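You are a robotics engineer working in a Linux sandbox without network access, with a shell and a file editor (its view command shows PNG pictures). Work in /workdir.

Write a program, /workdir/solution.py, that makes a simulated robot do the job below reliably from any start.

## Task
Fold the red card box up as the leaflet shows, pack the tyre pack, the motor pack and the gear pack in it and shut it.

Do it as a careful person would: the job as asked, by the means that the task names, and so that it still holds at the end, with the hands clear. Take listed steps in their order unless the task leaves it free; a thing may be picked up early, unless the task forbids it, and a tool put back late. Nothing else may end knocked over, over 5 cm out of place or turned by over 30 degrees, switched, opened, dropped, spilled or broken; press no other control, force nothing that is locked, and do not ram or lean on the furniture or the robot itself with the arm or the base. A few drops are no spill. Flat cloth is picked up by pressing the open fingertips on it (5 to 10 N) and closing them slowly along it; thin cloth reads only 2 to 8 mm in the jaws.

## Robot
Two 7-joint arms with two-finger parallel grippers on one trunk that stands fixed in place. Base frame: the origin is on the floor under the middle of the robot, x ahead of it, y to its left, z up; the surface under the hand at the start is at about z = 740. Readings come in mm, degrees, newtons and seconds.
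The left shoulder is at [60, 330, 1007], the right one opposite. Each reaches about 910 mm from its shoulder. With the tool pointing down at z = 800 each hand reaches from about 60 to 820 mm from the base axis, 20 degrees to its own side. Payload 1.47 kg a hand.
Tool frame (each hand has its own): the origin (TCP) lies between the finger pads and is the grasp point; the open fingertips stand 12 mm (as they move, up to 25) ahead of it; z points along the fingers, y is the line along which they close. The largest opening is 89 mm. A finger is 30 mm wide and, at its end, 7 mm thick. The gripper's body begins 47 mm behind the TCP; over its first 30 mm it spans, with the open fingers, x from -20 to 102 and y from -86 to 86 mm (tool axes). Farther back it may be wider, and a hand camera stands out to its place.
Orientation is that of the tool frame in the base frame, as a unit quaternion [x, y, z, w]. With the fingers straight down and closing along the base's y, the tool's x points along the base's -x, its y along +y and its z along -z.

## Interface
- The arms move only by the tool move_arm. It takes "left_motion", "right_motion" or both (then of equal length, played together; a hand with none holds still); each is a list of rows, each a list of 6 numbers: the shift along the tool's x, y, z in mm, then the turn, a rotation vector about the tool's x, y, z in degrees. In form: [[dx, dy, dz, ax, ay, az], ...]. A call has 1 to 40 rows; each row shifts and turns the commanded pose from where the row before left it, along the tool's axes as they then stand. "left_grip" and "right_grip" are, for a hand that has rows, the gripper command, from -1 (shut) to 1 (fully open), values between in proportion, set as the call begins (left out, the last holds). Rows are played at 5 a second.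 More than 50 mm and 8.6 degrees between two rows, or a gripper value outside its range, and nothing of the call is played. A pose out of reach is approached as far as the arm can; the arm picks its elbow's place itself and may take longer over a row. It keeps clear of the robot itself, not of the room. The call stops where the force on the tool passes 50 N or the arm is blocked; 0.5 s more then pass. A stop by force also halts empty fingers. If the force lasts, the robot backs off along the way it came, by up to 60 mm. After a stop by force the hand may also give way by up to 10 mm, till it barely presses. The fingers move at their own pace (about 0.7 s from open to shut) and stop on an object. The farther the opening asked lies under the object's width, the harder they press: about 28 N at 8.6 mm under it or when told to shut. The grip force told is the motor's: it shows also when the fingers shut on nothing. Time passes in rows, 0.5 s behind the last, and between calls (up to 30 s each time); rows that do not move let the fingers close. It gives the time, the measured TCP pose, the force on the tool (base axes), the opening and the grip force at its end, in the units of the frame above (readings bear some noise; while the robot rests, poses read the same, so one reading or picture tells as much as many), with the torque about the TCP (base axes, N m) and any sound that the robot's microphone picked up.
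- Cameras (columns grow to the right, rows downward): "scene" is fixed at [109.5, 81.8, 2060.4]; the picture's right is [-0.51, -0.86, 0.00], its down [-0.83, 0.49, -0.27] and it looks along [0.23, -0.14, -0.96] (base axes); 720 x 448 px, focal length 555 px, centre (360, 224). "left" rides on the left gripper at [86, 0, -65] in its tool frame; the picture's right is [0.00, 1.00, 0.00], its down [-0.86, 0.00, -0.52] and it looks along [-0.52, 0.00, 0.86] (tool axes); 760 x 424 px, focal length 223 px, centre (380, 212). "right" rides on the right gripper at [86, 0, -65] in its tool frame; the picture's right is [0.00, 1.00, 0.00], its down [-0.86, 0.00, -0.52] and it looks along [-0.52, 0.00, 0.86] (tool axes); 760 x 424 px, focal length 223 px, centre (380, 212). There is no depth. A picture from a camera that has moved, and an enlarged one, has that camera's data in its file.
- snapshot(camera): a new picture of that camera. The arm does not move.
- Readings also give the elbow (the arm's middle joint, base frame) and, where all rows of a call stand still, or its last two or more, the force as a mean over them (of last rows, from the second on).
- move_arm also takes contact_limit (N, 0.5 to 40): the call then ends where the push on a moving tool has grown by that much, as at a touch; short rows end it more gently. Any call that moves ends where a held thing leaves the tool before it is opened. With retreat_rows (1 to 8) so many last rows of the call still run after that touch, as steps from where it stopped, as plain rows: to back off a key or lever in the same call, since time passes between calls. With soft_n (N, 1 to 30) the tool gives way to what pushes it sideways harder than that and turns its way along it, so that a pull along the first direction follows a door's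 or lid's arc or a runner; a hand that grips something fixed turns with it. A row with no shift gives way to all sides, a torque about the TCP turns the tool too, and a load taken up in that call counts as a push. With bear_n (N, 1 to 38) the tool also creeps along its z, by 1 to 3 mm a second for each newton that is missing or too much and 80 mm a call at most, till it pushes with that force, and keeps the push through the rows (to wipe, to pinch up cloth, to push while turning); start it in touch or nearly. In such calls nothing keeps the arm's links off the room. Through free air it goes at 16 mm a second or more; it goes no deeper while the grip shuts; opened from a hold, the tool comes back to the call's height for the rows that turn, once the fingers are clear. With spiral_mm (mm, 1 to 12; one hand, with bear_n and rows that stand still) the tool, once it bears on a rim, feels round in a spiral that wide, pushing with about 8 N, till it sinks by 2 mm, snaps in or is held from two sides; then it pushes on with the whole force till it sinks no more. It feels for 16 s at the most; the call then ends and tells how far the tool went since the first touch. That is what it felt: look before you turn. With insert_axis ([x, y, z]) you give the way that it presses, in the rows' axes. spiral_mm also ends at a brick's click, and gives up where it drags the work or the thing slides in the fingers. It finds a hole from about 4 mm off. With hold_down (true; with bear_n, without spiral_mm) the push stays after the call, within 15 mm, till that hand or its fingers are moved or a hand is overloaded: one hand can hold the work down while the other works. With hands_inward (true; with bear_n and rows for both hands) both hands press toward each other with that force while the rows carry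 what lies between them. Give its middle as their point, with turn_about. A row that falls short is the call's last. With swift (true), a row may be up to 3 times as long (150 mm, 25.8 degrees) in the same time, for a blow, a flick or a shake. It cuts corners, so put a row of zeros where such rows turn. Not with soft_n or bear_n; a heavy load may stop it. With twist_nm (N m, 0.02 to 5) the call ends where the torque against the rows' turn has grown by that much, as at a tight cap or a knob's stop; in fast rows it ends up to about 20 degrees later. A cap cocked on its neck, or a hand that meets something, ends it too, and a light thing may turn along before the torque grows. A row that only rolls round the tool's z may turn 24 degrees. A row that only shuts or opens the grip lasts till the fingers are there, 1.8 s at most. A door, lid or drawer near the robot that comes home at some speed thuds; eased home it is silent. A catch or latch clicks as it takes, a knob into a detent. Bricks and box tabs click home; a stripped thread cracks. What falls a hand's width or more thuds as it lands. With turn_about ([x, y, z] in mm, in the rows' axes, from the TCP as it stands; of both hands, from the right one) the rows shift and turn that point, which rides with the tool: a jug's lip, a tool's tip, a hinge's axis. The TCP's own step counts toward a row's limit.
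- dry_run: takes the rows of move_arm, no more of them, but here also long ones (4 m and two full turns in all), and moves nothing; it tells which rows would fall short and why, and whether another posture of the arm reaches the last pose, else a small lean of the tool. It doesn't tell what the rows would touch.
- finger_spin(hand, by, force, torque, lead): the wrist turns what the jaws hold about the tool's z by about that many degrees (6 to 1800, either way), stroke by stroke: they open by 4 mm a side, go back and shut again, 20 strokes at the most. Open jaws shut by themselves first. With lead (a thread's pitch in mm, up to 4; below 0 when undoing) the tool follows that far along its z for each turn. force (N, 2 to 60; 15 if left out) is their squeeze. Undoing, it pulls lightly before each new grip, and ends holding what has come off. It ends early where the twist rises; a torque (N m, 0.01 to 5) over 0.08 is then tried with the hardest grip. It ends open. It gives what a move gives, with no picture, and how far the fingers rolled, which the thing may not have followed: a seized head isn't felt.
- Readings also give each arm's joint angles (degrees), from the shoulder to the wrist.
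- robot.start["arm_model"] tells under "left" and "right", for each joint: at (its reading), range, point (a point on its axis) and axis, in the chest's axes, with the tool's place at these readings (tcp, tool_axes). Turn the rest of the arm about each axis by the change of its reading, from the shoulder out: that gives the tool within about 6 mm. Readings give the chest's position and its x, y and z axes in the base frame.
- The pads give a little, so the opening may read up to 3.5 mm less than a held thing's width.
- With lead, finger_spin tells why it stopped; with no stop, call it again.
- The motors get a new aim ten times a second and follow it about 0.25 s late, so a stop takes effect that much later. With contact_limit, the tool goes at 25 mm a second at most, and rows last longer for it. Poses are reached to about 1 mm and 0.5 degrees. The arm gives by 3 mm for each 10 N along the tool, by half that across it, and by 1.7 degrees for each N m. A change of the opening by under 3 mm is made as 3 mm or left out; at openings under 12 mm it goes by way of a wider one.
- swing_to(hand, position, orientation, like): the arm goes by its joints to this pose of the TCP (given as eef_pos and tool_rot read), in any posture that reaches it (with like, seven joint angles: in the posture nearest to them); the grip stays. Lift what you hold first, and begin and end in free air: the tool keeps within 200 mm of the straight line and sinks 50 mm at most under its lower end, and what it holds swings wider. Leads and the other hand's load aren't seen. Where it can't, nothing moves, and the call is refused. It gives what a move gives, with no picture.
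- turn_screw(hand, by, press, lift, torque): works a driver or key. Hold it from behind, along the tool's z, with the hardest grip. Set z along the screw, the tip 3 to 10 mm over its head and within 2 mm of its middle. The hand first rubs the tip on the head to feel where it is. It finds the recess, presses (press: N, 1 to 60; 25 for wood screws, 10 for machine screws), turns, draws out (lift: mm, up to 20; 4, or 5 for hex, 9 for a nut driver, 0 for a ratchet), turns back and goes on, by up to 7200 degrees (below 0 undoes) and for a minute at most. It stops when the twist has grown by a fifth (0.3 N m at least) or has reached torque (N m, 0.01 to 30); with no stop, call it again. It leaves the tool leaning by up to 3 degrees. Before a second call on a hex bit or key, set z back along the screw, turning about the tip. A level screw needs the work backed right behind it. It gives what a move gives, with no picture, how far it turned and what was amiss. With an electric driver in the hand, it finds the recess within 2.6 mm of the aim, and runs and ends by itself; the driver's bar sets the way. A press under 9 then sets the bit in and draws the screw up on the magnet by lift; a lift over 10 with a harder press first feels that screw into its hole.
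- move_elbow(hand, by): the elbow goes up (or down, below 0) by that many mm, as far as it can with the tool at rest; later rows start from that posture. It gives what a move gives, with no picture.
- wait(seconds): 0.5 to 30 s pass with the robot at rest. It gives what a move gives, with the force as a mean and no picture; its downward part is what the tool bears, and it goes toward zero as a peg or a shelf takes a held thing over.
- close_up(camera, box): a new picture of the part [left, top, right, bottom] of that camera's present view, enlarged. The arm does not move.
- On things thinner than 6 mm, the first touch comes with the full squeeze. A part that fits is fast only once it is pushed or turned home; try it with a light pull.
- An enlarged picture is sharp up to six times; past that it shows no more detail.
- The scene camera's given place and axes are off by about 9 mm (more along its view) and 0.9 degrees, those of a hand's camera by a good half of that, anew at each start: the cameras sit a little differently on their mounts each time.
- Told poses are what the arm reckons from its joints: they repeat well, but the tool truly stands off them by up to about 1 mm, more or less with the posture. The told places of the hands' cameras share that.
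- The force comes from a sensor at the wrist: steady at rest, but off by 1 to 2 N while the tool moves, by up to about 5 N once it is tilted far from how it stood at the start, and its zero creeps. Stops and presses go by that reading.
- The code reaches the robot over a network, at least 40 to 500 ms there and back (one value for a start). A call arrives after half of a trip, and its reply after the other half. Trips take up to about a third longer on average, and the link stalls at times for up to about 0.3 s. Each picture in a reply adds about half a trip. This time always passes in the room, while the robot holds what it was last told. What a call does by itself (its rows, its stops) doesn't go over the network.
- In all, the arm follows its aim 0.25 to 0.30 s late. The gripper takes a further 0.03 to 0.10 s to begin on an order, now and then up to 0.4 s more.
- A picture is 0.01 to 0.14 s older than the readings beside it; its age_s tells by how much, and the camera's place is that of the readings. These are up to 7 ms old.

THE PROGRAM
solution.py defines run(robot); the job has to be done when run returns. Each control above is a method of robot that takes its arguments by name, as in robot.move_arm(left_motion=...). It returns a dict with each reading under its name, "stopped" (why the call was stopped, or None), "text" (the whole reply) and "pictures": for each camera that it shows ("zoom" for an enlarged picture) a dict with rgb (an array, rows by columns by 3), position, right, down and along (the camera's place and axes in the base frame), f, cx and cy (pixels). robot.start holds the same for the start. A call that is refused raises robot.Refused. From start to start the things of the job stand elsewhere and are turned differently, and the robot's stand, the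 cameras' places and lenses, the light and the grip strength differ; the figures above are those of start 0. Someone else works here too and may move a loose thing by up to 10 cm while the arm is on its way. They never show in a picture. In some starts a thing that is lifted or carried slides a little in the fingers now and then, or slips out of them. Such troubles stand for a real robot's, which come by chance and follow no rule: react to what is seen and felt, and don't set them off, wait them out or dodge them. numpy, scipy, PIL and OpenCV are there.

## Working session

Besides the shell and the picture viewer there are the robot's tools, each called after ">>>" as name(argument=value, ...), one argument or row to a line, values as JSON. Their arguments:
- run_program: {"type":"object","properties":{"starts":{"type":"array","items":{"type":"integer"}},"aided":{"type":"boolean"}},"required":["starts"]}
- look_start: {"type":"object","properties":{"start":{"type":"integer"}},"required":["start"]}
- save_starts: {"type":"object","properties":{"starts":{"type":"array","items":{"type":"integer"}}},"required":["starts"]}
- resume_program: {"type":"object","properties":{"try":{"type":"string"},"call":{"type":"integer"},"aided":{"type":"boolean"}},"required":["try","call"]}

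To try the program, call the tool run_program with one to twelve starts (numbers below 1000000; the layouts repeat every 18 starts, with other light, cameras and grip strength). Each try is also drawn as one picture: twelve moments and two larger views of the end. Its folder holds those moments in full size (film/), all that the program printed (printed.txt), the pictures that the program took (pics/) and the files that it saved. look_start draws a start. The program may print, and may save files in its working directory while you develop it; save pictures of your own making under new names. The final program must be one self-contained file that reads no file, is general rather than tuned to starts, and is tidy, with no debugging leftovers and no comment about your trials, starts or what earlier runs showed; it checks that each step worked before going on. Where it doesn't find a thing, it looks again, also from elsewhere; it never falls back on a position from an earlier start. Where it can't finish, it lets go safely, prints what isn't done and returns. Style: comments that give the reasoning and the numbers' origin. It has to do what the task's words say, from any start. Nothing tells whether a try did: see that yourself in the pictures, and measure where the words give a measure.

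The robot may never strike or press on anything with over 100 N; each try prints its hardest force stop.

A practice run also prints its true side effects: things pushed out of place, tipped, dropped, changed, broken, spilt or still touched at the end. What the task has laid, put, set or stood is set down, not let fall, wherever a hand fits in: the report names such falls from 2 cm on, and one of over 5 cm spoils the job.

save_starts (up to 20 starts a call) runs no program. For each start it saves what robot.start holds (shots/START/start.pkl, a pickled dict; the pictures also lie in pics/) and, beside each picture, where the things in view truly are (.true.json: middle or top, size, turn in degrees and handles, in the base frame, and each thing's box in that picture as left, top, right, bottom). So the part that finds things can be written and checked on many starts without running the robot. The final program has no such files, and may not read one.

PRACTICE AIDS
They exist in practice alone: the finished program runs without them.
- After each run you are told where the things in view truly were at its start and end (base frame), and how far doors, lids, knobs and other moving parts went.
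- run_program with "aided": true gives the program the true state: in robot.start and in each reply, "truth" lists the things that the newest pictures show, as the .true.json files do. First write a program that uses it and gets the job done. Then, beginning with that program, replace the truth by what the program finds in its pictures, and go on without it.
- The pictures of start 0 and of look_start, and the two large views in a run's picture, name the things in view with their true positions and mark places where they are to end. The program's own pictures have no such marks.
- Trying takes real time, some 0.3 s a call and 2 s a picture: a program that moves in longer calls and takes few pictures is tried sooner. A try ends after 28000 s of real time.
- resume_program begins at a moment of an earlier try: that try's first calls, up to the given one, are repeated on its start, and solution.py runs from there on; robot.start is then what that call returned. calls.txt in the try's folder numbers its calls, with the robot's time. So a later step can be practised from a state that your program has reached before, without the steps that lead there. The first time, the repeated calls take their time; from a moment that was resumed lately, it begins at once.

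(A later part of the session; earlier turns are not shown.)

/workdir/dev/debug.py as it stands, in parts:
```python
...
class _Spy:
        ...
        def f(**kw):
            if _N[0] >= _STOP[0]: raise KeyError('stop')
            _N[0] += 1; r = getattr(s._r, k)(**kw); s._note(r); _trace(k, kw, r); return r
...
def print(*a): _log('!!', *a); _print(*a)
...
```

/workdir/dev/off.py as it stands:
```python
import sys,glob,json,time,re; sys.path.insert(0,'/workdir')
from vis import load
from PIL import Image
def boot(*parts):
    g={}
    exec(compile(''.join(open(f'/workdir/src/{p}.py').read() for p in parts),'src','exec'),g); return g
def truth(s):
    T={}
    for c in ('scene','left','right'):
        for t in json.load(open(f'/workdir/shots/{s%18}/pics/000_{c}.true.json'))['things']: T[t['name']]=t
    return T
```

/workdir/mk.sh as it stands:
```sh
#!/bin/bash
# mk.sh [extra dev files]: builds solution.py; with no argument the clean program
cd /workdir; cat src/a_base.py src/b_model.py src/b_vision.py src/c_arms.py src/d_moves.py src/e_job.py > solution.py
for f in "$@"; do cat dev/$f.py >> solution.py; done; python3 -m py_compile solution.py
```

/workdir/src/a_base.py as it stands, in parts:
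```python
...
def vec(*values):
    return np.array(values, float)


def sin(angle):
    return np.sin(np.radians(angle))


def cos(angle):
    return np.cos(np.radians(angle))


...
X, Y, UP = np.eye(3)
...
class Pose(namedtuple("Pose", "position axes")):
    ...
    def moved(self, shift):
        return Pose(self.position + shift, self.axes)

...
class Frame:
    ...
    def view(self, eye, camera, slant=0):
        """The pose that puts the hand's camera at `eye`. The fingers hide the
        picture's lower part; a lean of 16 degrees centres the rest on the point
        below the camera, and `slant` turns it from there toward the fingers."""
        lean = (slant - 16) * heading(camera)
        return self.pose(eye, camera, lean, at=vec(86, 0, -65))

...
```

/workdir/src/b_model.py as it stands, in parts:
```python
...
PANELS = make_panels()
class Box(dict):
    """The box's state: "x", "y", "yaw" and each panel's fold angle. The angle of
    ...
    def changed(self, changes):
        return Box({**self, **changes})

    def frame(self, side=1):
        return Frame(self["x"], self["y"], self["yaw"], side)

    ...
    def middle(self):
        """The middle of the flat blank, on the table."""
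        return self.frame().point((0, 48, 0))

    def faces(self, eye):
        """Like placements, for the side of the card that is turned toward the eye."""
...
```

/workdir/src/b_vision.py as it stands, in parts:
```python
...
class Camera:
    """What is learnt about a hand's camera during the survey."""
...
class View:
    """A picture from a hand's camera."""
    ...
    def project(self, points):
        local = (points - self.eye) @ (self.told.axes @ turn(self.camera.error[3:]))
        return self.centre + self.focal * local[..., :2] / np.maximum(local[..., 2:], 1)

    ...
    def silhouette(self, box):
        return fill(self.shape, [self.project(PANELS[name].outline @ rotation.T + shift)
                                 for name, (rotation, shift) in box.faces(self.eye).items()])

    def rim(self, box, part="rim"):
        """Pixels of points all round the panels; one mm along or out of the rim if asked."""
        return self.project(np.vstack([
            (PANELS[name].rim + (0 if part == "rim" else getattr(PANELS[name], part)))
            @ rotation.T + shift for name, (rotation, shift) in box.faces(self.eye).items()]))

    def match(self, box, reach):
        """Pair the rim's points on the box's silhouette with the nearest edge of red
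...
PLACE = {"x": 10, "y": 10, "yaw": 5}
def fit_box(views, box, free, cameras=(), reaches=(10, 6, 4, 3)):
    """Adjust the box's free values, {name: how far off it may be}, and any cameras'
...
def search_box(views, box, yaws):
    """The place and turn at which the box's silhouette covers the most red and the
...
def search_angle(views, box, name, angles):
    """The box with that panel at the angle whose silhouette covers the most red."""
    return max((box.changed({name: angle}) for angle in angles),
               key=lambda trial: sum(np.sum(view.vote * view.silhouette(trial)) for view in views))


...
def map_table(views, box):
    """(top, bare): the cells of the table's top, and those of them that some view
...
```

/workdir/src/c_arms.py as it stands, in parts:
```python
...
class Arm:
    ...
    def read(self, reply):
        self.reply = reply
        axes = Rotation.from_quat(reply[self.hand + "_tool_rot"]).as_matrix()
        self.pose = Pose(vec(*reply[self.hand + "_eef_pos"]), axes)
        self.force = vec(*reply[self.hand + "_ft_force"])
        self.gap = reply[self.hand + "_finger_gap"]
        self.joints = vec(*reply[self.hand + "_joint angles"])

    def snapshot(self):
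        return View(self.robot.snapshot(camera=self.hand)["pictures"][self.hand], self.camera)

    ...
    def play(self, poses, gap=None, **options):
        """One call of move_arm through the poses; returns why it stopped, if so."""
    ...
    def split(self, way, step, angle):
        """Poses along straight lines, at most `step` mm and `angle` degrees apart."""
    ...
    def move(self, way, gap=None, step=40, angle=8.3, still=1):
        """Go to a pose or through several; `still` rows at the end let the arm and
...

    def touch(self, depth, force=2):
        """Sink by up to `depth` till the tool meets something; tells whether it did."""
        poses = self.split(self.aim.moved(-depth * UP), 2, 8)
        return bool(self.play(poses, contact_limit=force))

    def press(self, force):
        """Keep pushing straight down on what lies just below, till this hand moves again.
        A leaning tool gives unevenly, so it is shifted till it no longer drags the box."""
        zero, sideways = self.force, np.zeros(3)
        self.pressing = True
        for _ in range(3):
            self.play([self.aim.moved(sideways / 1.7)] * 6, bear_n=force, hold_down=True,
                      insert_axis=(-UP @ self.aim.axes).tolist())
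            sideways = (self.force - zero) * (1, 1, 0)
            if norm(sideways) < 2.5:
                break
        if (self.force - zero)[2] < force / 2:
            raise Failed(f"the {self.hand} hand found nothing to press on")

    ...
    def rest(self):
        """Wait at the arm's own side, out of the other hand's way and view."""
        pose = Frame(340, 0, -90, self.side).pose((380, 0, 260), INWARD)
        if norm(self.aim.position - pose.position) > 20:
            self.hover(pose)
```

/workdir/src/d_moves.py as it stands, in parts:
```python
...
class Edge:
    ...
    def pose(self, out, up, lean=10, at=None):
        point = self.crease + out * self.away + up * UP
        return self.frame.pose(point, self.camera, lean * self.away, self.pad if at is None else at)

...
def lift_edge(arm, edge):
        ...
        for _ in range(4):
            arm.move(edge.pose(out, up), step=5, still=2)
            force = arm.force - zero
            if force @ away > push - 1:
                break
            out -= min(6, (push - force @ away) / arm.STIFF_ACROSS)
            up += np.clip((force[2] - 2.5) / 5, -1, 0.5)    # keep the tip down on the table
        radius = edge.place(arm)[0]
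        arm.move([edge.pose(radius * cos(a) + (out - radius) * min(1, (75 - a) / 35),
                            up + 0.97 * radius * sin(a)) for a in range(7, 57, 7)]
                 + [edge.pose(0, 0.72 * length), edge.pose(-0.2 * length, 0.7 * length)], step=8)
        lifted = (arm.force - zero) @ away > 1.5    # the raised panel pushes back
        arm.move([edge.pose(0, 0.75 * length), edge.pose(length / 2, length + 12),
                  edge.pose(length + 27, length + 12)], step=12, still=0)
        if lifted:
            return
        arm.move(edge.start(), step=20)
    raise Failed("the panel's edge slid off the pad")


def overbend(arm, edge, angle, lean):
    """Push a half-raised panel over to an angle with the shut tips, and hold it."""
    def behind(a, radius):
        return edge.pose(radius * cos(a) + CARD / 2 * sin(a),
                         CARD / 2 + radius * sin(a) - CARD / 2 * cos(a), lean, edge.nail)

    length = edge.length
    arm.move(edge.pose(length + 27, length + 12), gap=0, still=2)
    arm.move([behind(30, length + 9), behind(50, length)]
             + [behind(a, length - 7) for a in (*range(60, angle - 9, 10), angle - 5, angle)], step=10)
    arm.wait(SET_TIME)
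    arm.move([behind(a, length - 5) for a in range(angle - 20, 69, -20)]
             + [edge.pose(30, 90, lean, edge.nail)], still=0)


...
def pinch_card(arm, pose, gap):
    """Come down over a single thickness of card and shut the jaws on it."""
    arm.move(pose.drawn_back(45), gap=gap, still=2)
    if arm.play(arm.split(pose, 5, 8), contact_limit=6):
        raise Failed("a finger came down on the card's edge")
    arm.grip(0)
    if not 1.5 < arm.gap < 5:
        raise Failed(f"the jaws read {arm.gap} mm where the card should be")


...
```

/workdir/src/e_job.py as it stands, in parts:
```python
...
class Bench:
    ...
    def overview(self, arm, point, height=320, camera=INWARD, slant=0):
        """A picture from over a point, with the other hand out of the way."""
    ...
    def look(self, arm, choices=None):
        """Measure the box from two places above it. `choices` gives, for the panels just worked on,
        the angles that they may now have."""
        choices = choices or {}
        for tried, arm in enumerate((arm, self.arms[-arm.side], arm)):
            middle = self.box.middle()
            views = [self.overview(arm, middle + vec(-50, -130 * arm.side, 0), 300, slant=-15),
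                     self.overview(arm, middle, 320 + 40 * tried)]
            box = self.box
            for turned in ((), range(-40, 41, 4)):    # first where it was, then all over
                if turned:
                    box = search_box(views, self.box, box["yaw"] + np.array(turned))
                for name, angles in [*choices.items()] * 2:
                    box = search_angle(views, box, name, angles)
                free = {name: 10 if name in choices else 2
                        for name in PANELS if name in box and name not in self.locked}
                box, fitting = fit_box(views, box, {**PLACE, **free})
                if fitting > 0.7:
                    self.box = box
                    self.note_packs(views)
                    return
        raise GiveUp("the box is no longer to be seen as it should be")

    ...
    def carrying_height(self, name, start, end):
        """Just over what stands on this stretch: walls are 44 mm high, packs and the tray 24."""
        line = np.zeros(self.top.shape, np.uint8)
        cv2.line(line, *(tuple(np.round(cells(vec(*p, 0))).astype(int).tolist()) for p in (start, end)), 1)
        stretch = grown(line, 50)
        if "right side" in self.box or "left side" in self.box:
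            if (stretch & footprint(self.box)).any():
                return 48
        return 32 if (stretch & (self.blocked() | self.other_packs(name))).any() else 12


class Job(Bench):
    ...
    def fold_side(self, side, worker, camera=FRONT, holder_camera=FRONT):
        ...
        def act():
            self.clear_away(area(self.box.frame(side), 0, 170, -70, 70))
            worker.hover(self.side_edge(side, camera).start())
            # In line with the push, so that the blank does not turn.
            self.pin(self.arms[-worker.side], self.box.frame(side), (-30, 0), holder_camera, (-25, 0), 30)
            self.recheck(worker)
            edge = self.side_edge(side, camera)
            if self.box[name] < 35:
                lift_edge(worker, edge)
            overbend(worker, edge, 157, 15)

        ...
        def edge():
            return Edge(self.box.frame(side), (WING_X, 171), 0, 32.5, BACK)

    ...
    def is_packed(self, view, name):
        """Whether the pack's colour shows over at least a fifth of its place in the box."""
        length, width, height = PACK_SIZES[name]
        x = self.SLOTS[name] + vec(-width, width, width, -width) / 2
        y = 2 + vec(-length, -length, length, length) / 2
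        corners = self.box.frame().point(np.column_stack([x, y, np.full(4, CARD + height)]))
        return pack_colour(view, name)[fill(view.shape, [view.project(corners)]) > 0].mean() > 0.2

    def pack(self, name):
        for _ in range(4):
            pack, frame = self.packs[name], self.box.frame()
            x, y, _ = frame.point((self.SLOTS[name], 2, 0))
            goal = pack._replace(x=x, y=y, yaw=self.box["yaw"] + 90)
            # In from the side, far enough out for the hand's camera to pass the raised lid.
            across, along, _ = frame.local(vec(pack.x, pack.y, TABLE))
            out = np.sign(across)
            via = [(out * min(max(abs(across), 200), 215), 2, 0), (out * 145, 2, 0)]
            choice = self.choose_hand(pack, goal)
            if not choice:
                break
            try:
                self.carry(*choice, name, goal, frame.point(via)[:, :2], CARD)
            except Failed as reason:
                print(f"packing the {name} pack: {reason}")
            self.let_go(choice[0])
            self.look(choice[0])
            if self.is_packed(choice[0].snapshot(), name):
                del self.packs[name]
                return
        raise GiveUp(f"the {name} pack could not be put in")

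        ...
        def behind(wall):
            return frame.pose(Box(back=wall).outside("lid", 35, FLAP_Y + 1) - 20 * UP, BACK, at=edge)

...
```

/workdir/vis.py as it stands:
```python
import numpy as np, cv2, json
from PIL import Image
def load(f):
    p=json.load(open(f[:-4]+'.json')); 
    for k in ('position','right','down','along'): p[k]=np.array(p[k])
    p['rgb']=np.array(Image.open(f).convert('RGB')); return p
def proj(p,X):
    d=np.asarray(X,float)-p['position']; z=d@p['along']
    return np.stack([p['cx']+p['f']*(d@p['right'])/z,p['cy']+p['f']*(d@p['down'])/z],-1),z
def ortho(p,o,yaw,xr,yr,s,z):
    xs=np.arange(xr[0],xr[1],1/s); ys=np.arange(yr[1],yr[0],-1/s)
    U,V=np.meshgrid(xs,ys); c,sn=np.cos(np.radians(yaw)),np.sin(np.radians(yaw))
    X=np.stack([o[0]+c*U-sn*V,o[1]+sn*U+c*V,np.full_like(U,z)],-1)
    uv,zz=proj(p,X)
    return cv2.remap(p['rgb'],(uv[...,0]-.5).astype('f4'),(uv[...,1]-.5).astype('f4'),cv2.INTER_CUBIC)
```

```bash
cd /workdir && cat > dev/ov.py <<'E'
from off import *
globals().update(boot('a_base','b_model','b_vision','c_arms','d_moves','e_job'))
np.set_printoptions(precision=1,suppress=True,linewidth=200)
def calibrate(run):
    fs=[f for f in sorted(glob.glob(f'/workdir/runs/{run}/pics/*.png')) if '/000_' not in f]
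    cams={'left':Camera(),'right':Camera()}
    V=lambda f: View(load(f),cams['left' if 'left' in f.split('/')[-1] else 'right'])
    views=[V(f) for f in fs[:6]]
    box=search_box(views,Box(x=450,y=0),range(0,360,4)); box,q=fit_box(views,box,PLACE,list(cams.values()),(10,8,6,4,3,3))
    map_table(views,box)
    return lambda n: V([f for f in fs if f.split('/')[-1].startswith('%03d'%n)][0]),box
def overlay(view,box,scale=2,pad=40):
    im=cv2.resize(np.clip(view.rgb,0,255).astype('u1'),None,fx=scale,fy=scale,interpolation=cv2.INTER_CUBIC); P=[]
    for name,(R,t) in box.faces(view.eye).items():
        p=(view.project(PANELS[name].outline@R.T+t)+.5)*scale; P.append(p); cv2.polylines(im,[np.round(p*8).astype('i4')],True,(0,255,255),1,cv2.LINE_AA,3)
    P=np.vstack(P); a=np.clip(P.min(0)-pad,0,None).astype(int); b=(P.max(0)+pad).astype(int)
    return im[a[1]:b[1],a[0]:b[0]]
def sheet(ims,out='/workdir/pics/a.png',cols=None):
    cols=cols or len(ims); h=max(i.shape[0] for i in ims); w=max(i.shape[1] for i in ims)
    ims=[np.pad(i,((0,h-i.shape[0]),(0,w-i.shape[1]),(0,0))) for i in ims]; ims+=[ims[0]*0]*(-len(ims)%cols)
    Image.fromarray(np.vstack([np.hstack(ims[i:i+cols]) for i in range(0,len(ims),cols)])).save(out)
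E
cat > dev/t8.py <<'E'
from ov import *
V,box=calibrate('039_start5')
b=Box({'x':418,'y':-3,'yaw':-90,'right side':88,'right front ear':-20,'right back ear':-20,'left side':89,'left front ear':-20,'left back ear':-20})
vs=[V(130),V(132)]
sheet([overlay(v,b) for v in vs])
for a in range(-40,41,10):
    t=b.changed({'left front ear':a}); print(a,[int(np.sum(v.vote*v.silhouette(t))) for v in vs])
t=b.changed({'left side':0,'left front ear':0,'left back ear':0})
ch={'left side':range(0,111,10),'left front ear':range(0,-41,-10),'left back ear':range(0,-41,-10)}
for n,a in [*ch.items()]*2: t=search_angle(vs,t,n,a); print(n,t[n])
E
python3 dev/t8.py
```

```text
-40 [38825, 38407]
-30 [38895, 38340]
-20 [38987, 38284]
-10 [38967, 38240]
0 [39031, 38226]
10 [39065, 38301]
20 [39066, 38384]
30 [39066, 38406]
40 [39066, 38414]
left side 90
left front ear 0
left back ear -20
left side 90
left front ear 0
left back ear -20
```

View /workdir/pics/a.png

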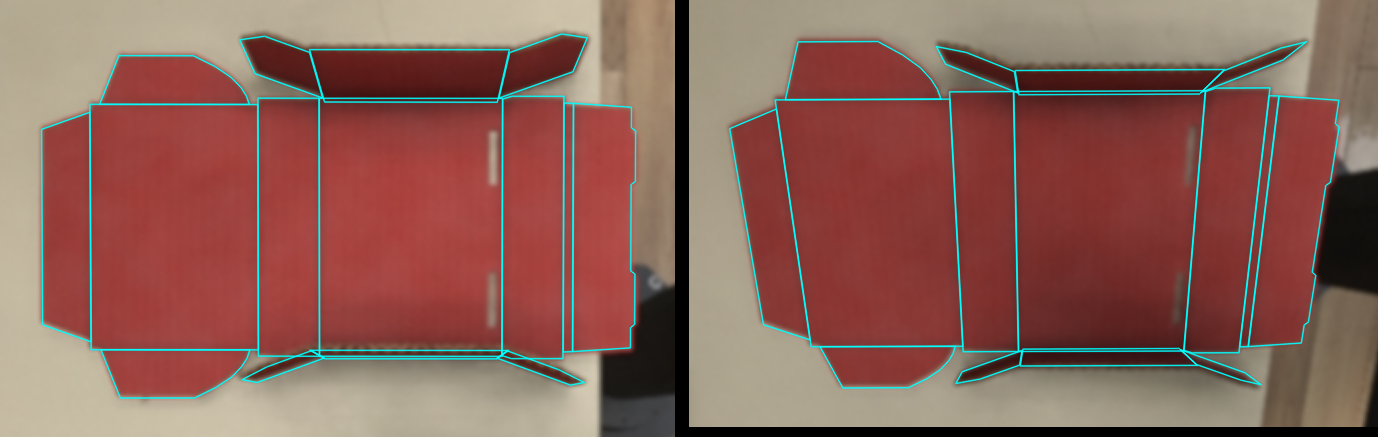

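```bash
cd /workdir && python3 - <<'E'
p='src/e_job.py'; s=open(p).read()
a=s.index("            middle = self.box.middle()\n"); b=s.index("            box = self.box\n            for turned")
s=s[:a]+'''            views = [self.overview(arm, self.box.middle() + vec(-20, y * arm.side, 0), 300 + 40 * tried)
                     for y in (-110, 100)]
'''+s[b:]
s=s.replace('''"""Measure the box from two places above it. `choices`''','''"""Measure the box from above its two sides. `choices`''')
open(p,'w').write(s)
E
./mk.sh debug
```

```text
(no output)
```

>>> run_program(
  starts=[5],
  aided=true,
)

```text
start 5: the program ran to its end; ended at 270 s after 114 calls; force stops 1, the hardest at 50 N; side effects: none; picture: runs/040_start5/film.png
truly, at the start (base frame, mm): red card box middle [422.0, 102.0, 741.0], turned -90.0 degrees; tyre pack middle [435.0, -186.0, 751.0], turned -72.0 degrees; red card box inside top [424.0, 102.0, 743.0], turned -90.0 degrees; motor pack middle [506.0, 319.0, 752.0], turned 82.0 degrees; gear pack middle [587.0, 300.0, 750.0], turned -127.0 degrees; red card box right side middle [421.0, -5.0, 741.0], turned to 0.0 degrees (shut 90.0, open 0.0); red card box right back ear middle [503.0, -5.0, 741.0], turned to 0.0 degrees (shut 90.0, open 0.0); red card box right front ear middle [337.0, -4.0, 741.0], turned to -0.0 degrees (shut 90.0, open 0.0); red card box right lid wing middle [583.0, 4.0, 741.0], turned to 0.0 degrees (shut 90.0, open 0.0); red card box back wall middle [504.0, 102.0, 741.0], turned to -0.0 degrees (shut 90.0, open 0.0); red card box front wall middle [340.0, 103.0, 741.0], turned to -0.0 degrees (shut 90.0, open 0.0); red card box lid middle [581.0, 101.0, 741.0], turned to -0.0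 degrees (shut 90.0, open 0.0); scrap tray middle [520.0, 450.0, 751.0], turned -93.0 degrees; red card box wall top middle [316.0, 103.0, 741.0], turned to -0.0 degrees (shut 90.0, open 0.0); red thumb nut middle [540.0, 587.0, 791.0], turned -90.0 degrees; red card box inner wall middle [292.0, 103.0, 741.0], turned to -0.0 degrees (shut 90.0, open 0.0)
truly, at the end (base frame, mm): red card box middle [418.0, -9.0, 741.0], turned -90.0 degrees; tyre pack middle [437.0, -208.0, 751.0], turned 0.0 degrees; red card box inside top [420.0, -9.0, 743.0], turned -90.0 degrees; motor pack middle [506.0, 319.0, 752.0], turned 82.0 degrees; gear pack middle [587.0, 300.0, 750.0], turned -127.0 degrees; scrap tray middle [520.0, 450.0, 751.0], turned -93.0 degrees; red thumb nut middle [540.0, 587.0, 791.0], turned -90.0 degrees; red card box right front ear middle [336.0, -105.0, 762.0], turned to -20.7 degrees (shut 90.0, open 0.0); red card box left front ear middle [334.0, 88.0, 759.0], turned to -8.1 degrees (shut 90.0, open 0.0); red card box right side middle [419.0, -96.0, 762.0], turned to 89.1 degrees (shut 90.0, open 0.0); red card box left side middle [418.0, 85.0, 761.0], turned to 68.5 degrees (shut 90.0, open 0.0); red card box right back ear middle [499.0, -104.0, 762.0], turned to -20.7 degrees (shut 90.0, open 0.0); drive gear middle [540.0, 628.0, 764.0], turned -84.0 degrees; gearbox cover middle [540.0, 655.0, 767.0], turned -90.0 degrees; red card box left back ear middle [499.0, 89.0, 759.0], turned to -8.1 degrees (shut 90.0, open 0.0)
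truly, parts that move: red card box right side turns from 90 (shut) to 0 (open) degrees: 0 at the start, 0 to 149.9 on the way, 89.1 at the end; red card box right back ear turns from 90 (shut) to 0 (open) degrees: 0 at the start, -42.7 to 0.1 on the way, -20.7 at the end; red card box right front ear turns from 90 (shut) to 0 (open) degrees: -0 at the start, -42.8 to -0 on the way, -20.7 at the end; red card box right lid wing turns from 90 (shut) to 0 (open) degrees: 0 at the start, 0 to 0.2 on the way, 0.2 at the end; red card box back wall turns from 90 (shut) to 0 (open) degrees: -0 at the start, -0 to 0.2 on the way, 0 at the end; red card box front wall turns from 90 (shut) to 0 (open) degrees: -0 at the start, -0 to 0.1 on the way, 0.1 at the end; red card box lid turns from 90 (shut) to 0 (open) degrees: -0 at the start, -0.1 to -0 on the way, -0 at the end; red card box wall top turns from 90 (shut) to 0 (open) degrees: -0 at the start, -0 to -0 on the way, -0 at the end
folding the left side: the left arm cannot swing there: it found no way there; nothing moved
folding the left side: the left hand was stopped: stopped in row 13 (left hand): the force on the tool passed its limit at 50 N (the readings are from after the stop); the commanded pose is now the measured one
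Stopped: folding the left side did not work. Not done: fold the sides, fold the right front ear, fold the left front ear, start the front wall, lock the front wall, fold the right back ear, fold the left back ear, fold the back wall, fold the flap, fold the right wing, fold the left wing, stand the box up, put the tyre pack in, put the motor pack in, put the gear pack in, shut the lid.
```

```bash
cd /workdir && awk -F'[][]' '$2>=60' runs/040_start5/log.txt | cut -c1-220
```

```text
[67]   look q0.80 417 -1 270 err [-0.2  0.4 -0.1] Rsi=88 Rfrea=-20 Rbaea=-22
[67] * folding the left side
[68] !! folding the left side: the left arm cannot swing there: it found no way there; nothing moved
[74]   look q0.76 417 -0 270 err [-0.2  1.  -0.3] Rsi=92(89) Rfrea=-14(-21) Rbaea=-22 Lsi=-1 Lfrea=0 Lbaea=-1
[79]   press right [-1.2  1.4 30.9] z 26.3
[80]   recheck q0.77 417 -2 270 err [-0.1 -1.1 -0. ]
[85]     stop stopped in row 13 (left hand): the force on the tool passed its limit at 50 N (the reading
[85] !! folding the left side: the left hand was stopped: stopped in row 13 (left hand): the force on the tool passed its limit at 50 N (the readings are from after the stop); the commanded pose is now the measured one
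[94]   look q0.89 419 -7 270 err [-0.2  1.6 -1. ] Rsi=95(89) Rfrea=-5(-21) Rbaea=-22 Lsi=46(43) Lfrea=3 Lbaea=-2
[99]   press right [-0.5  0.1 29.1] z 26.2
[100]     poor fit 0.69 418 -9 270 err [-0.6 -0.2  0.4]
[100]   recheck q0.69 418 -9 270 err [-0.6 -0.2  0.4]
[113]   look q0.82 418 -6 269 err [-0.2  2.8 -0.6] Rsi=95(89) Rfrea=-3(-21) Rbaea=-21 Lsi=73(68) Lfrea=-4(-8) Lbaea=-10
[113] !! Stopped: folding the left side did not work. Not done: fold the sides, fold the right front ear, fold the left front ear, start the front wall, lock the front wall, fold the right back ear, fold the left back ea
[114] end t=270
```

```bash
cd /workdir && awk '$1>=61' runs/040_start5/trace.txt | cut -c1-200; ls runs/040_start5/pics | grep png | tail -14 | tr '\n' ' '; ls runs/040_start5/film
```

```text
61 move_ r R[423.5 -87.6 103.2] F[0.2 0.3 -0.2] g24.8
62 move_ r R[423.7 -87.2 190.1] F[0.4 -0.1 -0.6] g24.8
63 swing r R[444.1 -174.7 213.1] F[0.3 0.1 -0.3] g24.8
64 move_ r R[444. -174.5 213.1] F[0.1 0. -0.2] g88.8
66 swing r R[444. 35.2 214. ] F[0.2 0. 0. ] g88.8
69 swing r R[340.9 -379.4 284.1] F[0.3 -0.2 -0.1] g88.8
70 swing l L[445.1 173.7 212.8] F[0.6 1. -0.2] g0.0
71 move_ l L[445. 173.7 213.9] F[0.5 1.1 -0.1] g88.8
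73 swing l L[445. -34.8 213.3] F[0.5 1.1 -0.2] g88.8
75 swing l L[417.4 121. 190.6] F[0.6 0.8 -0.1] g88.8
76 swing r R[416.5 -40.3 189.5] F[0.1 -0.1 -0.6] g88.8
77 move_ r R[416.2 -41. 35.2] F[-0.1 0. -0.4] g0.0
78 move_ r R[416.6 -36.6 26.3] F[-5.8 0.9 29.8] g0.0 Rsi=96
79 move_ r R[416.7 -36.6 26.3] F[-1.2 1.4 30.9] g0.0
81 move_ l L[416.4 119.2 33.4] F[0.4 0.6 -0.1] g33.6 R[416.7 -36.6 26.3] F[-1.3 1.2 31. ] g0.0
82 move_ l L[416.2 119. 28. ] F[0.3 0.9 0.1] g34.0 R[416.7 -36.6 26.3] F[-1.2 1.4 30.9] g0.0 STOP
83 move_ l L[417. 119.3 28.2] F[-1. 0.4 2.3] g33.6 R[416.7 -36.7 26.3] F[-1. 1.5 30.8] g0.0
84 move_ l L[417.6 111.9 28. ] F[-1.9 10.9 7.4] g35.6 R[416.7 -36.7 26.3] F[-1.1 0.8 30.7] g0.0
85 move_ l L[419.2 76.4 65.5] F[0.5 2.9 0.3] g38.4 R[418.1 -37.5 28.2] F[-0.4 -0.3 5.4] g0.0 recabo=(419, -9, -89, 0) Rsi=91 Lsi=72 STOP
86 move_ l L[418.4 76. 190.8] F[0.4 1. -0.4] g36.0 R[418.2 -37.4 28.3] F[-1. -0.1 5.7] g0.0 Lsi=43
87 move_ r R[417. -36.5 55.7] F[0.2 0.1 -0.1] g0.0 Rsi=89
88 move_ r R[416.8 -36.7 189.9] F[0.2 -0.1 -0.4] g0.0
89 swing r R[339.6 -380.6 284.6] F[0.5 0.1 -0.4] g0.0
90 swing l L[444.9 173.1 214.1] F[0.5 0.5 -0.4] g36.0
91 move_ l L[444.8 173. 214.1] F[0.5 1. -0.2] g88.8
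93 swing l L[445.5 -35.8 213.5] F[0.3 0.8 0.3] g88.8
95 swing l L[418.8 114.1 189.7] F[0.4 0.6 -0.1] g88.8
96 swing r R[418.5 -47.6 189.5] F[0.4 -0.3 -0.2] g0.0
97 move_ r R[418. -48.2 34.7] F[0.1 -0.1 -0.2] g0.0
98 move_ r R[419. -44.4 26. ] F[-8.6 0.4 31.2] g0.0 recabo=(419, -9, -90, 0) Rsi=95
99 move_ r R[419.2 -44.9 26.2] F[-0.5 0.1 29.1] g0.0 Rsi=94
101 move_ l L[416.8 132.8 80.7] F[0.2 0.8 0.3] g0.0 R[419.2 -44.9 26.1] F[-0.6 1.2 31.3] g0.0 Rsi=95
102 move_ l L[418.6 47.7 49. ] F[-3.1 -10.1 19.5] g0.0 R[419.2 -45.1 26.5] F[-0.4 0.3 29. ] g0.0 Rsi=94 Lfrea=-14 Lsi=142 Lbaea=-14
103 wait L[418.9 47.5 47.9] F[-1.6 -11.2 16.9] g0.0 R[419.1 -44.4 26.6] F[-0.1 1.5 28.8] g0.0 recabo=(420, -8, -90, 0) Lfrea=-21 Lsi=143 Lbaea=-21
104 move_ l L[417. 117.5 112.8] F[0.6 0.7 -0.2] g0.0 R[419. -44.5 26.6] F[-0.9 0.7 29.5] g0.0 Lfrea=-8 Lsi=68 Lbaea=-8
105 move_ l L[417.4 118.5 189.9] F[0.3 0.5 -0.4] g0.0 R[419. -44.5 26.6] F[-1.1 2. 29.4] g0.0
106 move_ r R[413.5 -48.2 42.1] F[-0.1 0.1 -0.3] g0.0 recabo=(418, -9, -90, 0) Rsi=89
107 move_ r R[412.6 -48.8 189.8] F[0. -0.1 -0.5] g0.0
108 swing r R[339.9 -380.4 284.3] F[0.4 0.1 0. ] g0.0
109 swing l L[446.8 165.9 214.2] F[0.3 1.2 -0.1] g0.0
110 move_ l L[446.8 165.6 214.1] F[0.6 0.9 -0.3] g88.8
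112 swing l L[447. -42.6 213.6] F[0.5 0.9 -0.5] g88.8
114 swing l L[340.2 380.4 285.2] F[0.1 0.2 -0.3] g88.8
043_right.png 070_right.png 072_right.png 074_right.png 087_right.png 089_right.png 095_left.png 097_left.png 105_left.png 119_left.png 121_left.png 128_left.png 142_left.png 144_left.png 00_0s.png
01_21s.png
02_38s.png
03_55s.png
04_74s.png
05_90s.png
06_110s.png
07_135s.png
08_160s.png
09_194s.png
10_235s.png
11_270s.png
```

```bash
cd /workdir && grep -n "^def fold" -A34 dev/steps.py | cut -c1-230; awk '$1>=42 && $1<=54' runs/039_start5/trace.txt | cut -c1-200;  awk '$1>=82 && $1<=94' runs/039_start5/trace.txt | cut -c1-200
```

```text
129:def fold(b,h,hinge,u,L,end,psi,sg,pres=(11,13,13,15),r2=None,G=34,l1=10,l2=10):
130-    hinge=A(*hinge,0); u=A(*u,0); Z=A(0,0,1)
131-    E=(0,-sg*G/2,tipz(G)); C=(0,sg*5,tipz(0)); r2=r2 or L-7
132-    at=lambda x,z,l=l1,o=E: b.at(h,hinge+x*u+z*Z,psi,l*u[:2],o)
133-    b.travel(h,at(L+6,130)); b.go(h,at(L+6,6),grip=G,still=1)
134-    b.shift(h,(0,0,-15),step=2,contact_limit=2); b.show(h,'table',E,j=True)
135-    z0=b.inbox(h,E)[2]-.5; f0=b.F(h)
136-    for N in pres:
137-        x,z=L-N/1.6,z0-.7
138-        b.go(h,at(L+6,z0),step=5)
139-        for k in range(4):
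140-            b.go(h,at(x,z),step=5,still=2); f=b.F(h)-f0; b.show(h,'pre',E)
141-            if f@u>N-1: break
142-            x-=min(6,(N-f@u)/1.4); z+=np.clip((f[2]-2.5)/5,-1,.5)
143-        p=b.inbox(h,E)-hinge; R=p@u; dx=x-R
144-        b.go(h,[at(R*cos(a)+dx*min(1,(75-a)/35),z+R*sin(a)*.97) for a in range(7,57,7)]+[at(0,L*.72),at(-L*.2,L*.7)],step=8); b.show(h,'arc',E)
145-        if b.F(h)@u>1.5: break
146-        b.go(h,[at(0,L+10),at(L+8,L),at(L+6,5)],step=12)
147-    b.go(h,[at(0,L*.75),at(L*.5,L+12),at(L+G/2+10,L+12)],step=12); b.show(h,'up',E)
148-    S=lambda a,r=r2: at(r*cos(a)+1.5*sin(a),1.5+r*sin(a)-1.5*cos(a),l2,C)
149-    b.go(h,b.cmd[h],grip=0,still=1)
150-    b.go(h,[S(40,L+7),S(50,L)]+[S(a) for a in list(range(60,end-9,10))+[end-5,end]],step=10,still=1); b.show(h,'over',C,j=True)
151-    b.wait(10); b.show(h,'held',C)
152-    b.go(h,[S(a,r2+2) for a in range(end-20,69,-20)]+[at(30,90,10,C)]); b.show(h,'free',C)
153-def lidpt(bw,la,s,off=1.5):
154-    "point on the lid's outer face, s from its hinge"
155-    p=bw+la
156-    return A(0,61.6+41.2*cos(bw)+s*cos(p)+off*sin(p),1.5+41.2*sin(bw)+s*sin(p)-off*cos(p))
157-def flappt(la,fl,d,bw=90):
158-    p=bw+la+fl
159-    return lidpt(bw,la,113.1,0)+A(0,d*cos(p)+1.5*sin(p),d*sin(p)-1.5*cos(p))
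160-def close(b,h,bw0):
161-    g=OTHER[h]
162-    W=lambda z: b.at(g,A(30,-64,z),180,(0,-24))
163-    b.travel(g,W(160)); b.go(g,W(55),grip=0,still=1); b.hold(g,12,null=0); b.show(g,'hold',j=True)
43 move_ r L[422. 142.9 25. ] F[-1.3 0.3 29.1] g0.0 R[420.2 -18.8 33.2] F[0. 0. -0.8] g34.0
44 move_ r L[422. 142.9 25. ] F[-1.1 0.3 29.2] g0.0 R[419.9 -19.6 28.1] F[0.3 0. -0.1] g34.0 STOP
45 move_ r L[422. 142.9 25. ] F[-1.2 0.2 29. ] g0.0 R[421.1 -18.3 28.1] F[0.2 -0.5 2.5] g34.0
46 move_ r L[422. 142.9 25. ] F[-0.8 0.3 28.8] g0.0 R[420.8 -10.4 27.9] F[-3.5 -9.5 7.4] g36.0
47 move_ r L[422. 143. 25.] F[-0.9 0.7 28.6] g0.0 R[420.9 -10.1 27.9] F[-3.3 -10.3 6.5] g36.0
48 move_ r L[422.3 143.5 25.2] F[-1.5 1.9 31.2] g0.0 R[421.7 36. 56.8] F[0.2 -2.8 2.6] g34.8 recabo=(423, 103, -90, 0) Rsi=104
49 move_ r L[422.3 143.4 25.2] F[-1.5 1.9 31.8] g0.0 R[420.4 -38.9 80.1] F[0.1 0.2 -0.1] g34.4 Rsi=53
50 move_ r L[422.3 143.4 25.2] F[-1.5 1.9 31.7] g0.0 R[420.1 -38.8 80.3] F[0.1 0.2 -0.1] g0.0
51 move_ r L[422.4 143.5 25.2] F[-1.3 2.3 30.9] g0.0 R[421.5 33.4 43.6] F[-5.7 -9.5 11.8] g0.0 Rsi=144 Rbaea=-20 Rfrea=-20
52 wait L[422.6 143.7 25.2] F[-0.3 2.3 28.7] g0.0 R[422. 34.9 41.7] F[-2.8 -5.6 6.6] g0.0 Rsi=149 Rbaea=-40 Rfrea=-40
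53 move_ r L[422.6 143.7 25.2] F[-0.5 2.2 28.9] g0.0 R[420.6 -25.1 112.1] F[0.2 -0.3 -0.3] g0.0 Rsi=89 Rbaea=-19 Rfrea=-19
54 move_ r L[422.6 143.7 25.2] F[-0.4 2.6 28.7] g0.0 R[420.1 -24.9 190.1] F[0. 0. -0.6] g0.0
83 move_ l L[417.1 120.5 33.3] F[0.7 0.9 -0.1] g34.0 R[417.5 -37. 26.4] F[-0.2 1. 30.7] g0.0
84 move_ l L[417.4 120. 28.2] F[0.4 0.8 0. ] g34.0 R[417.5 -37.1 26.4] F[-0.1 1.2 30.6] g0.0 STOP
85 move_ l L[418. 119.7 28.3] F[-0.7 1.2 2.3] g34.0 R[417.4 -37.1 26.4] F[0. 1.2 30.5] g0.0
86 move_ l L[418.4 112.5 28. ] F[-0.4 10.6 5.3] g35.6 R[417.5 -37.1 26.4] F[-0.1 1. 30.3] g0.0
87 move_ l L[418.5 112.2 27.9] F[-1. 11.5 6.2] g36.0 R[417.5 -37.3 26.4] F[0. 0.6 30.7] g0.0 recabo=(418, -1, -90, 0)
88 move_ l L[417.8 65.7 57. ] F[0.8 3.8 2.7] g34.8 R[417.3 -37.9 26.3] F[-0.4 -0.6 31. ] g0.0 Rsi=96 Lsi=104
89 move_ l L[417.8 141.4 80.9] F[0.6 0.6 -0.1] g34.0 R[417.3 -38.1 26.4] F[-0.4 -0.3 29.5] g0.0 Rsi=95 Lsi=53
90 move_ l L[417.4 141.2 80.4] F[0.4 0.8 -0.4] g0.0 R[417.3 -38.1 26.4] F[-0.3 -0.2 29.5] g0.0
91 move_ l L[417.8 68.1 43.3] F[-4.7 10.8 12.9] g0.0 R[417.3 -38.2 26.4] F[-0.1 -0.4 29.1] g0.0 recabo=(418, -2, -90, 0) Rsi=96 Lfrea=-21 Lsi=145 Lbaea=-21
92 wait L[418.5 66.1 41.6] F[-1.2 5.3 7.5] g0.0 R[417.8 -38.6 26.4] F[0. -1. 29.3] g0.0 Lfrea=-41 Lsi=150 Lbaea=-41
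93 move_ l L[417.5 126.1 112.7] F[0.9 1. -0.3] g0.0 R[417.8 -38.5 26.3] F[-0.2 -0.6 29.3] g0.0 Lfrea=-20 Lsi=89 Lbaea=-20
94 move_ l L[417.3 127. 190.4] F[0.4 0.6 0. ] g0.0 R[417.8 -38.5 26.3] F[0. -0.8 28.9] g0.0
```

```bash
cd /workdir && python3 - <<'E'
p='src/d_moves.py'; s=open(p).read()
a=s.index("        arm.move([edge.pose(radius * cos(a) +"); b=s.index("        arm.move([edge.pose(0, 0.75 * length)")
s=s[:a]+'''        arm.move([edge.pose(radius * cos(a) + (out - radius) * min(1, (75 - a) / 35),
                            up + 0.95 * radius * sin(a)) for a in range(7, 50, 7)], step=8, still=0)
        # From 50 degrees on the edge slides up the pad, unless it has caught under the tip.
        caught = arm.push([edge.pose(0, 0.7 * length), edge.pose(-0.2 * length, 0.7 * length)], 14)
        lifted = caught or (arm.force - zero) @ away > 1.5    # the raised panel pushes back
'''+s[b:]
s=s.replace('''        arm.move([edge.pose(0, 0.75 * length), edge.pose(length / 2, length + 12),
                  edge.pose(length + 27, length + 12)], step=12, still=0)
''','''        arm.move([edge.pose(length / 2, length + 12), edge.pose(length + 27, length + 12)], step=12, still=0)
''')
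s=s.replace('''    arm.move([behind(30, length + 9), behind(50, length)]
''','''    arm.move([behind(25, length + 9), behind(33, length - 2), behind(45, length - 5)]
''')
open(p,'w').write(s)
p='src/c_arms.py'; s=open(p).read()
a=s.index("    def touch(self"); b=s.index("    def press(self")
s=s[:a]+'''    def push(self, way, limit, step=5):
        """Move till the force has grown by `limit`; tells whether it did."""
        poses = self.split(way, step, 8)
        return bool(self.play(poses + poses[-1:] * 2, contact_limit=limit))

    def touch(self, depth, force=2):
        """Sink by up to `depth` till the tool meets something; tells whether it did."""
        return self.push(self.aim.moved(-depth * UP), force, 2)

'''+s[b:]
open(p,'w').write(s)
p='src/d_moves.py'; s=open(p).read()
s=s.replace("if arm.play(arm.split(pose, 5, 8), contact_limit=6):","if arm.push(pose, 6):")
open(p,'w').write(s)
p='src/e_job.py'; s=open(p).read()
s=s.replace('''            views = [self.overview(arm, self.box.middle() + vec(-20, y * arm.side, 0), 300 + 40 * tried)
                     for y in (-110, 100)]
''','''            views = [self.overview(arm, self.box.middle() + vec(-20, y * arm.side, 0),
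                                   300 + 40 * tried, slant=y / 6) for y in (100, -110)]
            arm.rest()
''')
s=s.replace("if self.box[name] < 35:","if self.box[name] < 42:")
s=s.replace('''            self.look(choice[0])
            if self.is_packed(choice[0].snapshot(), name):''','''            self.look(choice[0])
            if self.is_packed(self.overview(choice[0], self.box.frame().origin, 280), name):''')
open(p,'w').write(s)
E
./mk.sh debug
```

```text
(no output)
```

>>> run_program(
  starts=[5],
  aided=true,
)

```text
start 5: the program ran to its end; ended at 531 s after 218 calls; force stops 0; side effects: none; picture: runs/041_start5/film.png
truly, at the start (base frame, mm): red card box middle [422.0, 102.0, 741.0], turned -90.0 degrees; tyre pack middle [435.0, -186.0, 751.0], turned -72.0 degrees; red card box inside top [424.0, 102.0, 743.0], turned -90.0 degrees; motor pack middle [506.0, 319.0, 752.0], turned 82.0 degrees; gear pack middle [587.0, 300.0, 750.0], turned -127.0 degrees; red card box right side middle [421.0, -5.0, 741.0], turned to 0.0 degrees (shut 90.0, open 0.0); red card box right back ear middle [503.0, -5.0, 741.0], turned to 0.0 degrees (shut 90.0, open 0.0); red card box right front ear middle [337.0, -4.0, 741.0], turned to -0.0 degrees (shut 90.0, open 0.0); red card box right lid wing middle [583.0, 4.0, 741.0], turned to 0.0 degrees (shut 90.0, open 0.0); red card box back wall middle [504.0, 102.0, 741.0], turned to -0.0 degrees (shut 90.0, open 0.0); red card box front wall middle [340.0, 103.0, 741.0], turned to -0.0 degrees (shut 90.0, open 0.0); red card box lid middle [581.0, 101.0, 741.0], turned to -0.0 degrees (shut 90.0, open 0.0); scrap tray middle [520.0, 450.0, 751.0], turned -93.0 degrees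; red card box wall top middle [316.0, 103.0, 741.0], turned to -0.0 degrees (shut 90.0, open 0.0); red thumb nut middle [540.0, 587.0, 791.0], turned -90.0 degrees; red card box inner wall middle [292.0, 103.0, 741.0], turned to -0.0 degrees (shut 90.0, open 0.0)
truly, at the end (base frame, mm): red card box middle [415.0, -5.0, 741.0], turned -90.0 degrees; tyre pack middle [438.0, -216.0, 751.0], turned -90.0 degrees; red card box inside top [417.0, -5.0, 743.0], turned -90.0 degrees; motor pack middle [506.0, 319.0, 752.0], turned 82.0 degrees; gear pack middle [587.0, 300.0, 750.0], turned -127.0 degrees; scrap tray middle [520.0, 450.0, 751.0], turned -93.0 degrees; red thumb nut middle [540.0, 587.0, 791.0], turned -90.0 degrees; red card box right side middle [415.0, -92.0, 762.0], turned to 88.5 degrees (shut 90.0, open 0.0); red card box left side middle [414.0, 81.0, 762.0], turned to 90.4 degrees (shut 90.0, open 0.0); red card box right front ear middle [354.0, -67.0, 763.0], turned to 84.6 degrees (shut 90.0, open 0.0); drive gear middle [540.0, 628.0, 764.0], turned -84.0 degrees; red card box right back ear middle [495.0, -100.0, 762.0], turned to -19.7 degrees (shut 90.0, open 0.0); red card box left front ear middle [354.0, 55.0, 762.0], turned to 84.5 degrees (shut 90.0, open 0.0); red card box left back ear middle [493.0, 92.0, 762.0], turned to -27.3 degrees (shut 90.0, open 0.0); gearbox cover middle [540.0, 655.0, 767.0], turned -90.0 degrees
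truly, parts that move: red card box right side turns from 90 (shut) to 0 (open) degrees: 0 at the start, 0 to 149.5 on the way, 88.5 at the end; red card box right back ear turns from 90 (shut) to 0 (open) degrees: 0 at the start, -41.2 to 0.1 on the way, -19.7 at the end; red card box right front ear turns from 90 (shut) to 0 (open) degrees: -0 at the start, -41.2 to 145 on the way, 84.6 at the end; red card box right lid wing turns from 90 (shut) to 0 (open) degrees: 0 at the start, 0 to 0 on the way, 0 at the end; red card box back wall turns from 90 (shut) to 0 (open) degrees: -0 at the start, -0.1 to 0.4 on the way, 0.1 at the end; red card box front wall turns from 90 (shut) to 0 (open) degrees: -0 at the start, -0 to 0.2 on the way, 0.1 at the end; red card box lid turns from 90 (shut) to 0 (open) degrees: -0 at the start, -0.1 to 0.1 on the way, -0.1 at the end; red card box wall top turns from 90 (shut) to 0 (open) degrees: -0 at the start, -0 to -0 on the way, -0 at the end
Stopped: the box is no longer to be seen as it should be. Not done: fold the left front ear, start the front wall, lock the front wall, fold the right back ear, fold the left back ear, fold the back wall, fold the flap, fold the right wing, fold the left wing, stand the box up, put the tyre pack in, put the motor pack in, put the gear pack in, shut the lid.
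```

```bash
cd /workdir; awk -F'[][]' '$2>=20' runs/041_start5/log.txt | cut -c1-220
```

```text
[21]   took tyre right gap 54.8 [ 433.5 -186.2  108.4] err [-1.5 -0.2  0.4]
[25]   put tyre [ 436. -216.   90.] true ([438.0, -216.0, 751.0], -90.0, 0)
[25] * folding the right side
[30]   press left [-1.1 -0.2 29.4] z 25.2
[31]   recheck q0.88 422 102 269 err [-0.3  0.1 -0.5]
[55]   look q1.00 422 104 270 err [-0.2  0.8 -0.5] Rsi=23(26) Rfrea=0 Rbaea=1
[60]   press left [-0.8  0.7 29.1] z 25.3
[61]   recheck q0.89 422 103 269 err [-0.5  0.1 -0.6]
[83]   look q0.84 423 104 270 err [-0.2  0.2 -0.5] Rsi=89 Rfrea=-20 Rbaea=-21
[83] * sliding the box
[85]   recheck q0.90 422 105 270 err [-0.7  0.7 -0.4]
[98]   look q0.84 416 -0 270 err [-0.6  0.9  0. ] Rsi=89 Rfrea=-21 Rbaea=-21
[98] * folding the left side
[103]   press right [-1.   1.8 28.8] z 26.5
[104]   recheck q0.79 416 -2 270 err [-0.7 -0.8  0.2]
[125]   look q0.80 415 -3 270 err [-0.6 -0.4  0. ] Rsi=88 Rfrea=-22 Rbaea=-22 Lsi=20(23) Lfrea=1 Lbaea=1
[130]   press right [-0.8 -0.3 29.5] z 26.6
[131]   recheck q0.82 416 -4 270 err [-0.5 -1.3  0.1]
[153]     poor fit 0.70 414 -6 270 err [-0.7 -0.5 -0.1]
[153]     poor fit 0.70 414 -6 270 err [-0.7 -0.5 -0.1]
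[159]   look q0.70 414 -5 270 err [-0.8  0.2 -0.2] Rsi=89 Rfrea=-21 Rbaea=-21 Lsi=91 Lfrea=-28 Lbaea=-28
[159] * folding the right front ear
[164]   press left [ 0.   0.4 25.5] z 29.9
[165]   recheck q0.81 415 -5 270 err [-1.1  0.8 -0.2]
[183]   look q0.73 415 -5 269 err [-0.2  0.   0.4] Rsi=88 Rfrea=85 Rbaea=-21 Lsi=91 Lfrea=-28 Lbaea=-28
[183] * folding the left front ear
[188]   press right [-1.   0.7 24.3] z 29.8
[189]   recheck q0.81 416 -6 269 err [-1.3 -1.9 -0.6]
[207]     poor fit 0.66 414 -6 270 err [-0.8 -0.9  0.3]
[207]     poor fit 0.66 414 -6 270 err [-0.8 -0.9  0.3]
[213]     poor fit 0.67 414 -5 270 err [-0.7  0.   0.2]
[213]     poor fit 0.67 414 -5 270 err [-0.7  0.   0.2]
[218]     poor fit 0.68 414 -5 270 err [-1.1 -0.4  0.3]
[218]     poor fit 0.68 414 -5 270 err [-1.1 -0.4  0.3]
[218] !! Stopped: the box is no longer to be seen as it should be. Not done: fold the left front ear, start the front wall, lock the front wall, fold the right back ear, fold the left back ear, fold the back wall, fold t
[218] end t=531
```

```bash
cd /workdir && awk '($1>=33 && $1<=46) || ($1>=62 && $1<=74)|| ($1>=106 && $1<=116)' runs/041_start5/trace.txt | sed -E 's/ L\[[^g]*g0.0 R/ R/; s/ R\[[^g]*g0.0( |$)/ /' | cut -c1-160; ls runs/041_start5/pics | grep png | tail -7 | tr '\n' ' '
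cat > dev/t8.py <<'E'
from ov import *
V,box=calibrate('041_start5')
b=Box({'x':415,'y':-5,'yaw':-90,'right side':88.5,'right front ear':85,'right back ear':-20,'left side':90,'left front ear':85,'left back ear':-27})
fs=sorted(glob.glob('/workdir/runs/041_start5/pics/*.png'))[-6:-4]
vs=[V(int(f.split('/')[-1][:3])) for f in fs]
b,q=fit_box(vs,b,PLACE); print(q,b)
ims=[]
for v in vs:
    im=cv2.resize(np.clip(v.rgb,0,255).astype('u1'),None,fx=3,fy=3,interpolation=cv2.INTER_CUBIC)
    i,n,e,c=v.match(b,3); P=v.rim(b); r=np.sum((P[i]-e)*n,1); print(c,len(i),np.sum(abs(r)<1.5))
    for p in P: cv2.circle(im,tuple(np.round((p+.5)*3).astype(int)),1,(255,255,255),-1)
    for p,x in zip(P[i],r): cv2.circle(im,tuple(np.round((p+.5)*3).astype(int)),2,(0,255,0) if abs(x)<1.5 else (0,0,255),-1)
    a=np.clip(P.min(0)*3-30,0,None).astype(int); z=(P.max(0)*3+30).astype(int); ims.append(im[a[1]:z[1],a[0]:z[0]])
sheet(ims)
E
python3 dev/t8.py
```

```text
33 move_ r R[420.3 -18.6 28.3] F[0.2 0.1 -0.2] g34.0 STOP
34 move_ r R[421.2 -19.2 28.1] F[-0.1 0.8 1.7] g34.0
35 move_ r R[421.4 -10.5 27.8] F[-0.4 -8.2 5.4] g35.6
36 move_ r R[421.4 -10.1 27.7] F[-1.7 -10.2 6.9] g36.0
37 move_ r R[421.4 -10.1 27.7] F[-1.1 -10.1 5.3] g36.0
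38 move_ r R[421.7 -9.9 27.9] F[-0.5 -11.4 5.3] g36.4
39 move_ r R[421.5 2. 55.4] F[-0.8 -10.5 4.1] g36.0 recabo=(422, 103, -90, 0) Rsi=43
40 move_ r R[421.8 9.4 59.9] F[0.4 -0.3 -0.2] g34.0 Rsi=26 STOP
41 move_ r R[420.5 -40.8 81.2] F[0.4 -0.4 -0.2] g34.0
42 move_ r 
43 move_ r 
44 wait L[422.3 143.6 25.2] F[-1.2 1.4 29.1] g0.0
45 move_ r recabo=(423, 103, -90, 0)
46 move_ r 
62 move_ r R[421.7 -18.3 32.7] F[0.4 -0.1 0. ] g33.6
63 move_ r R[421.3 -18. 28.3] F[0.5 0.2 -0.1] g33.6 Rsi=19 STOP
64 move_ r R[421.4 -18. 28.4] F[0.4 -0.1 0. ] g33.6
65 move_ r R[421.7 -6.8 27.9] F[-0.1 -3.5 3.3] g34.4
66 move_ r R[421.9 -5.9 27.9] F[-2.2 -10.1 5.8] g35.6
67 move_ r R[421.6 9.5 50.6] F[1.2 -2.9 -2.3] g34.4 Rsi=58
68 move_ r R[422.2 36. 55.9] F[0. -4. -0.3] g34.4 Rsi=103
69 move_ r R[420.8 -38.4 80.3] F[0.5 0. 0.1] g33.6 Rsi=53
70 move_ r 
71 move_ r Rsi=144 Rbaea=-20 Rfrea=-20
72 wait recabo=(423, 104, -90, 0) Rsi=150 Rbaea=-41 Rfrea=-41
73 move_ r Rsi=89 Rbaea=-20 Rfrea=-20
74 move_ r 
106 move_ l L[415.4 119.4 28.3] F[0.7 1.1 0. ] g34.0 STOP
107 move_ l L[416.2 119.7 28.2] F[0.3 0. 1.9] g33.6 
108 move_ l L[416.2 111.8 27.9] F[-0.7 11.1 6.3] g36.0 
109 move_ l L[415.8 101. 54.3] F[-0.5 11.4 3.8] g36.0 recabo=(417, -2, -90, 0) Lsi=40
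110 move_ l L[416.7 94.2 58.2] F[0.2 1.2 -0.5] g34.0 Lsi=23 STOP
111 move_ l L[415.5 140.1 80.9] F[0.7 0.7 -0.2] g34.0 Rsi=96
112 move_ l 
113 move_ l 
114 wait 
115 move_ l 
116 move_ l Rsi=97
228_left.png 245_left.png 247_left.png 251_right.png 253_right.png 257_left.png 259_left.png 0.6509971509971509 {'x': np.float64(414.176781338205), 'y': np.float64(-6.031003613300519), 'yaw': np.float64(-89.71390738007464), 'right side': 88.5, 'right front ear': 85, 'right back ear': -20, 'left side': 90, 'left front ear': 85, 'left back ear': -27}
359 236 228
344 233 229
```

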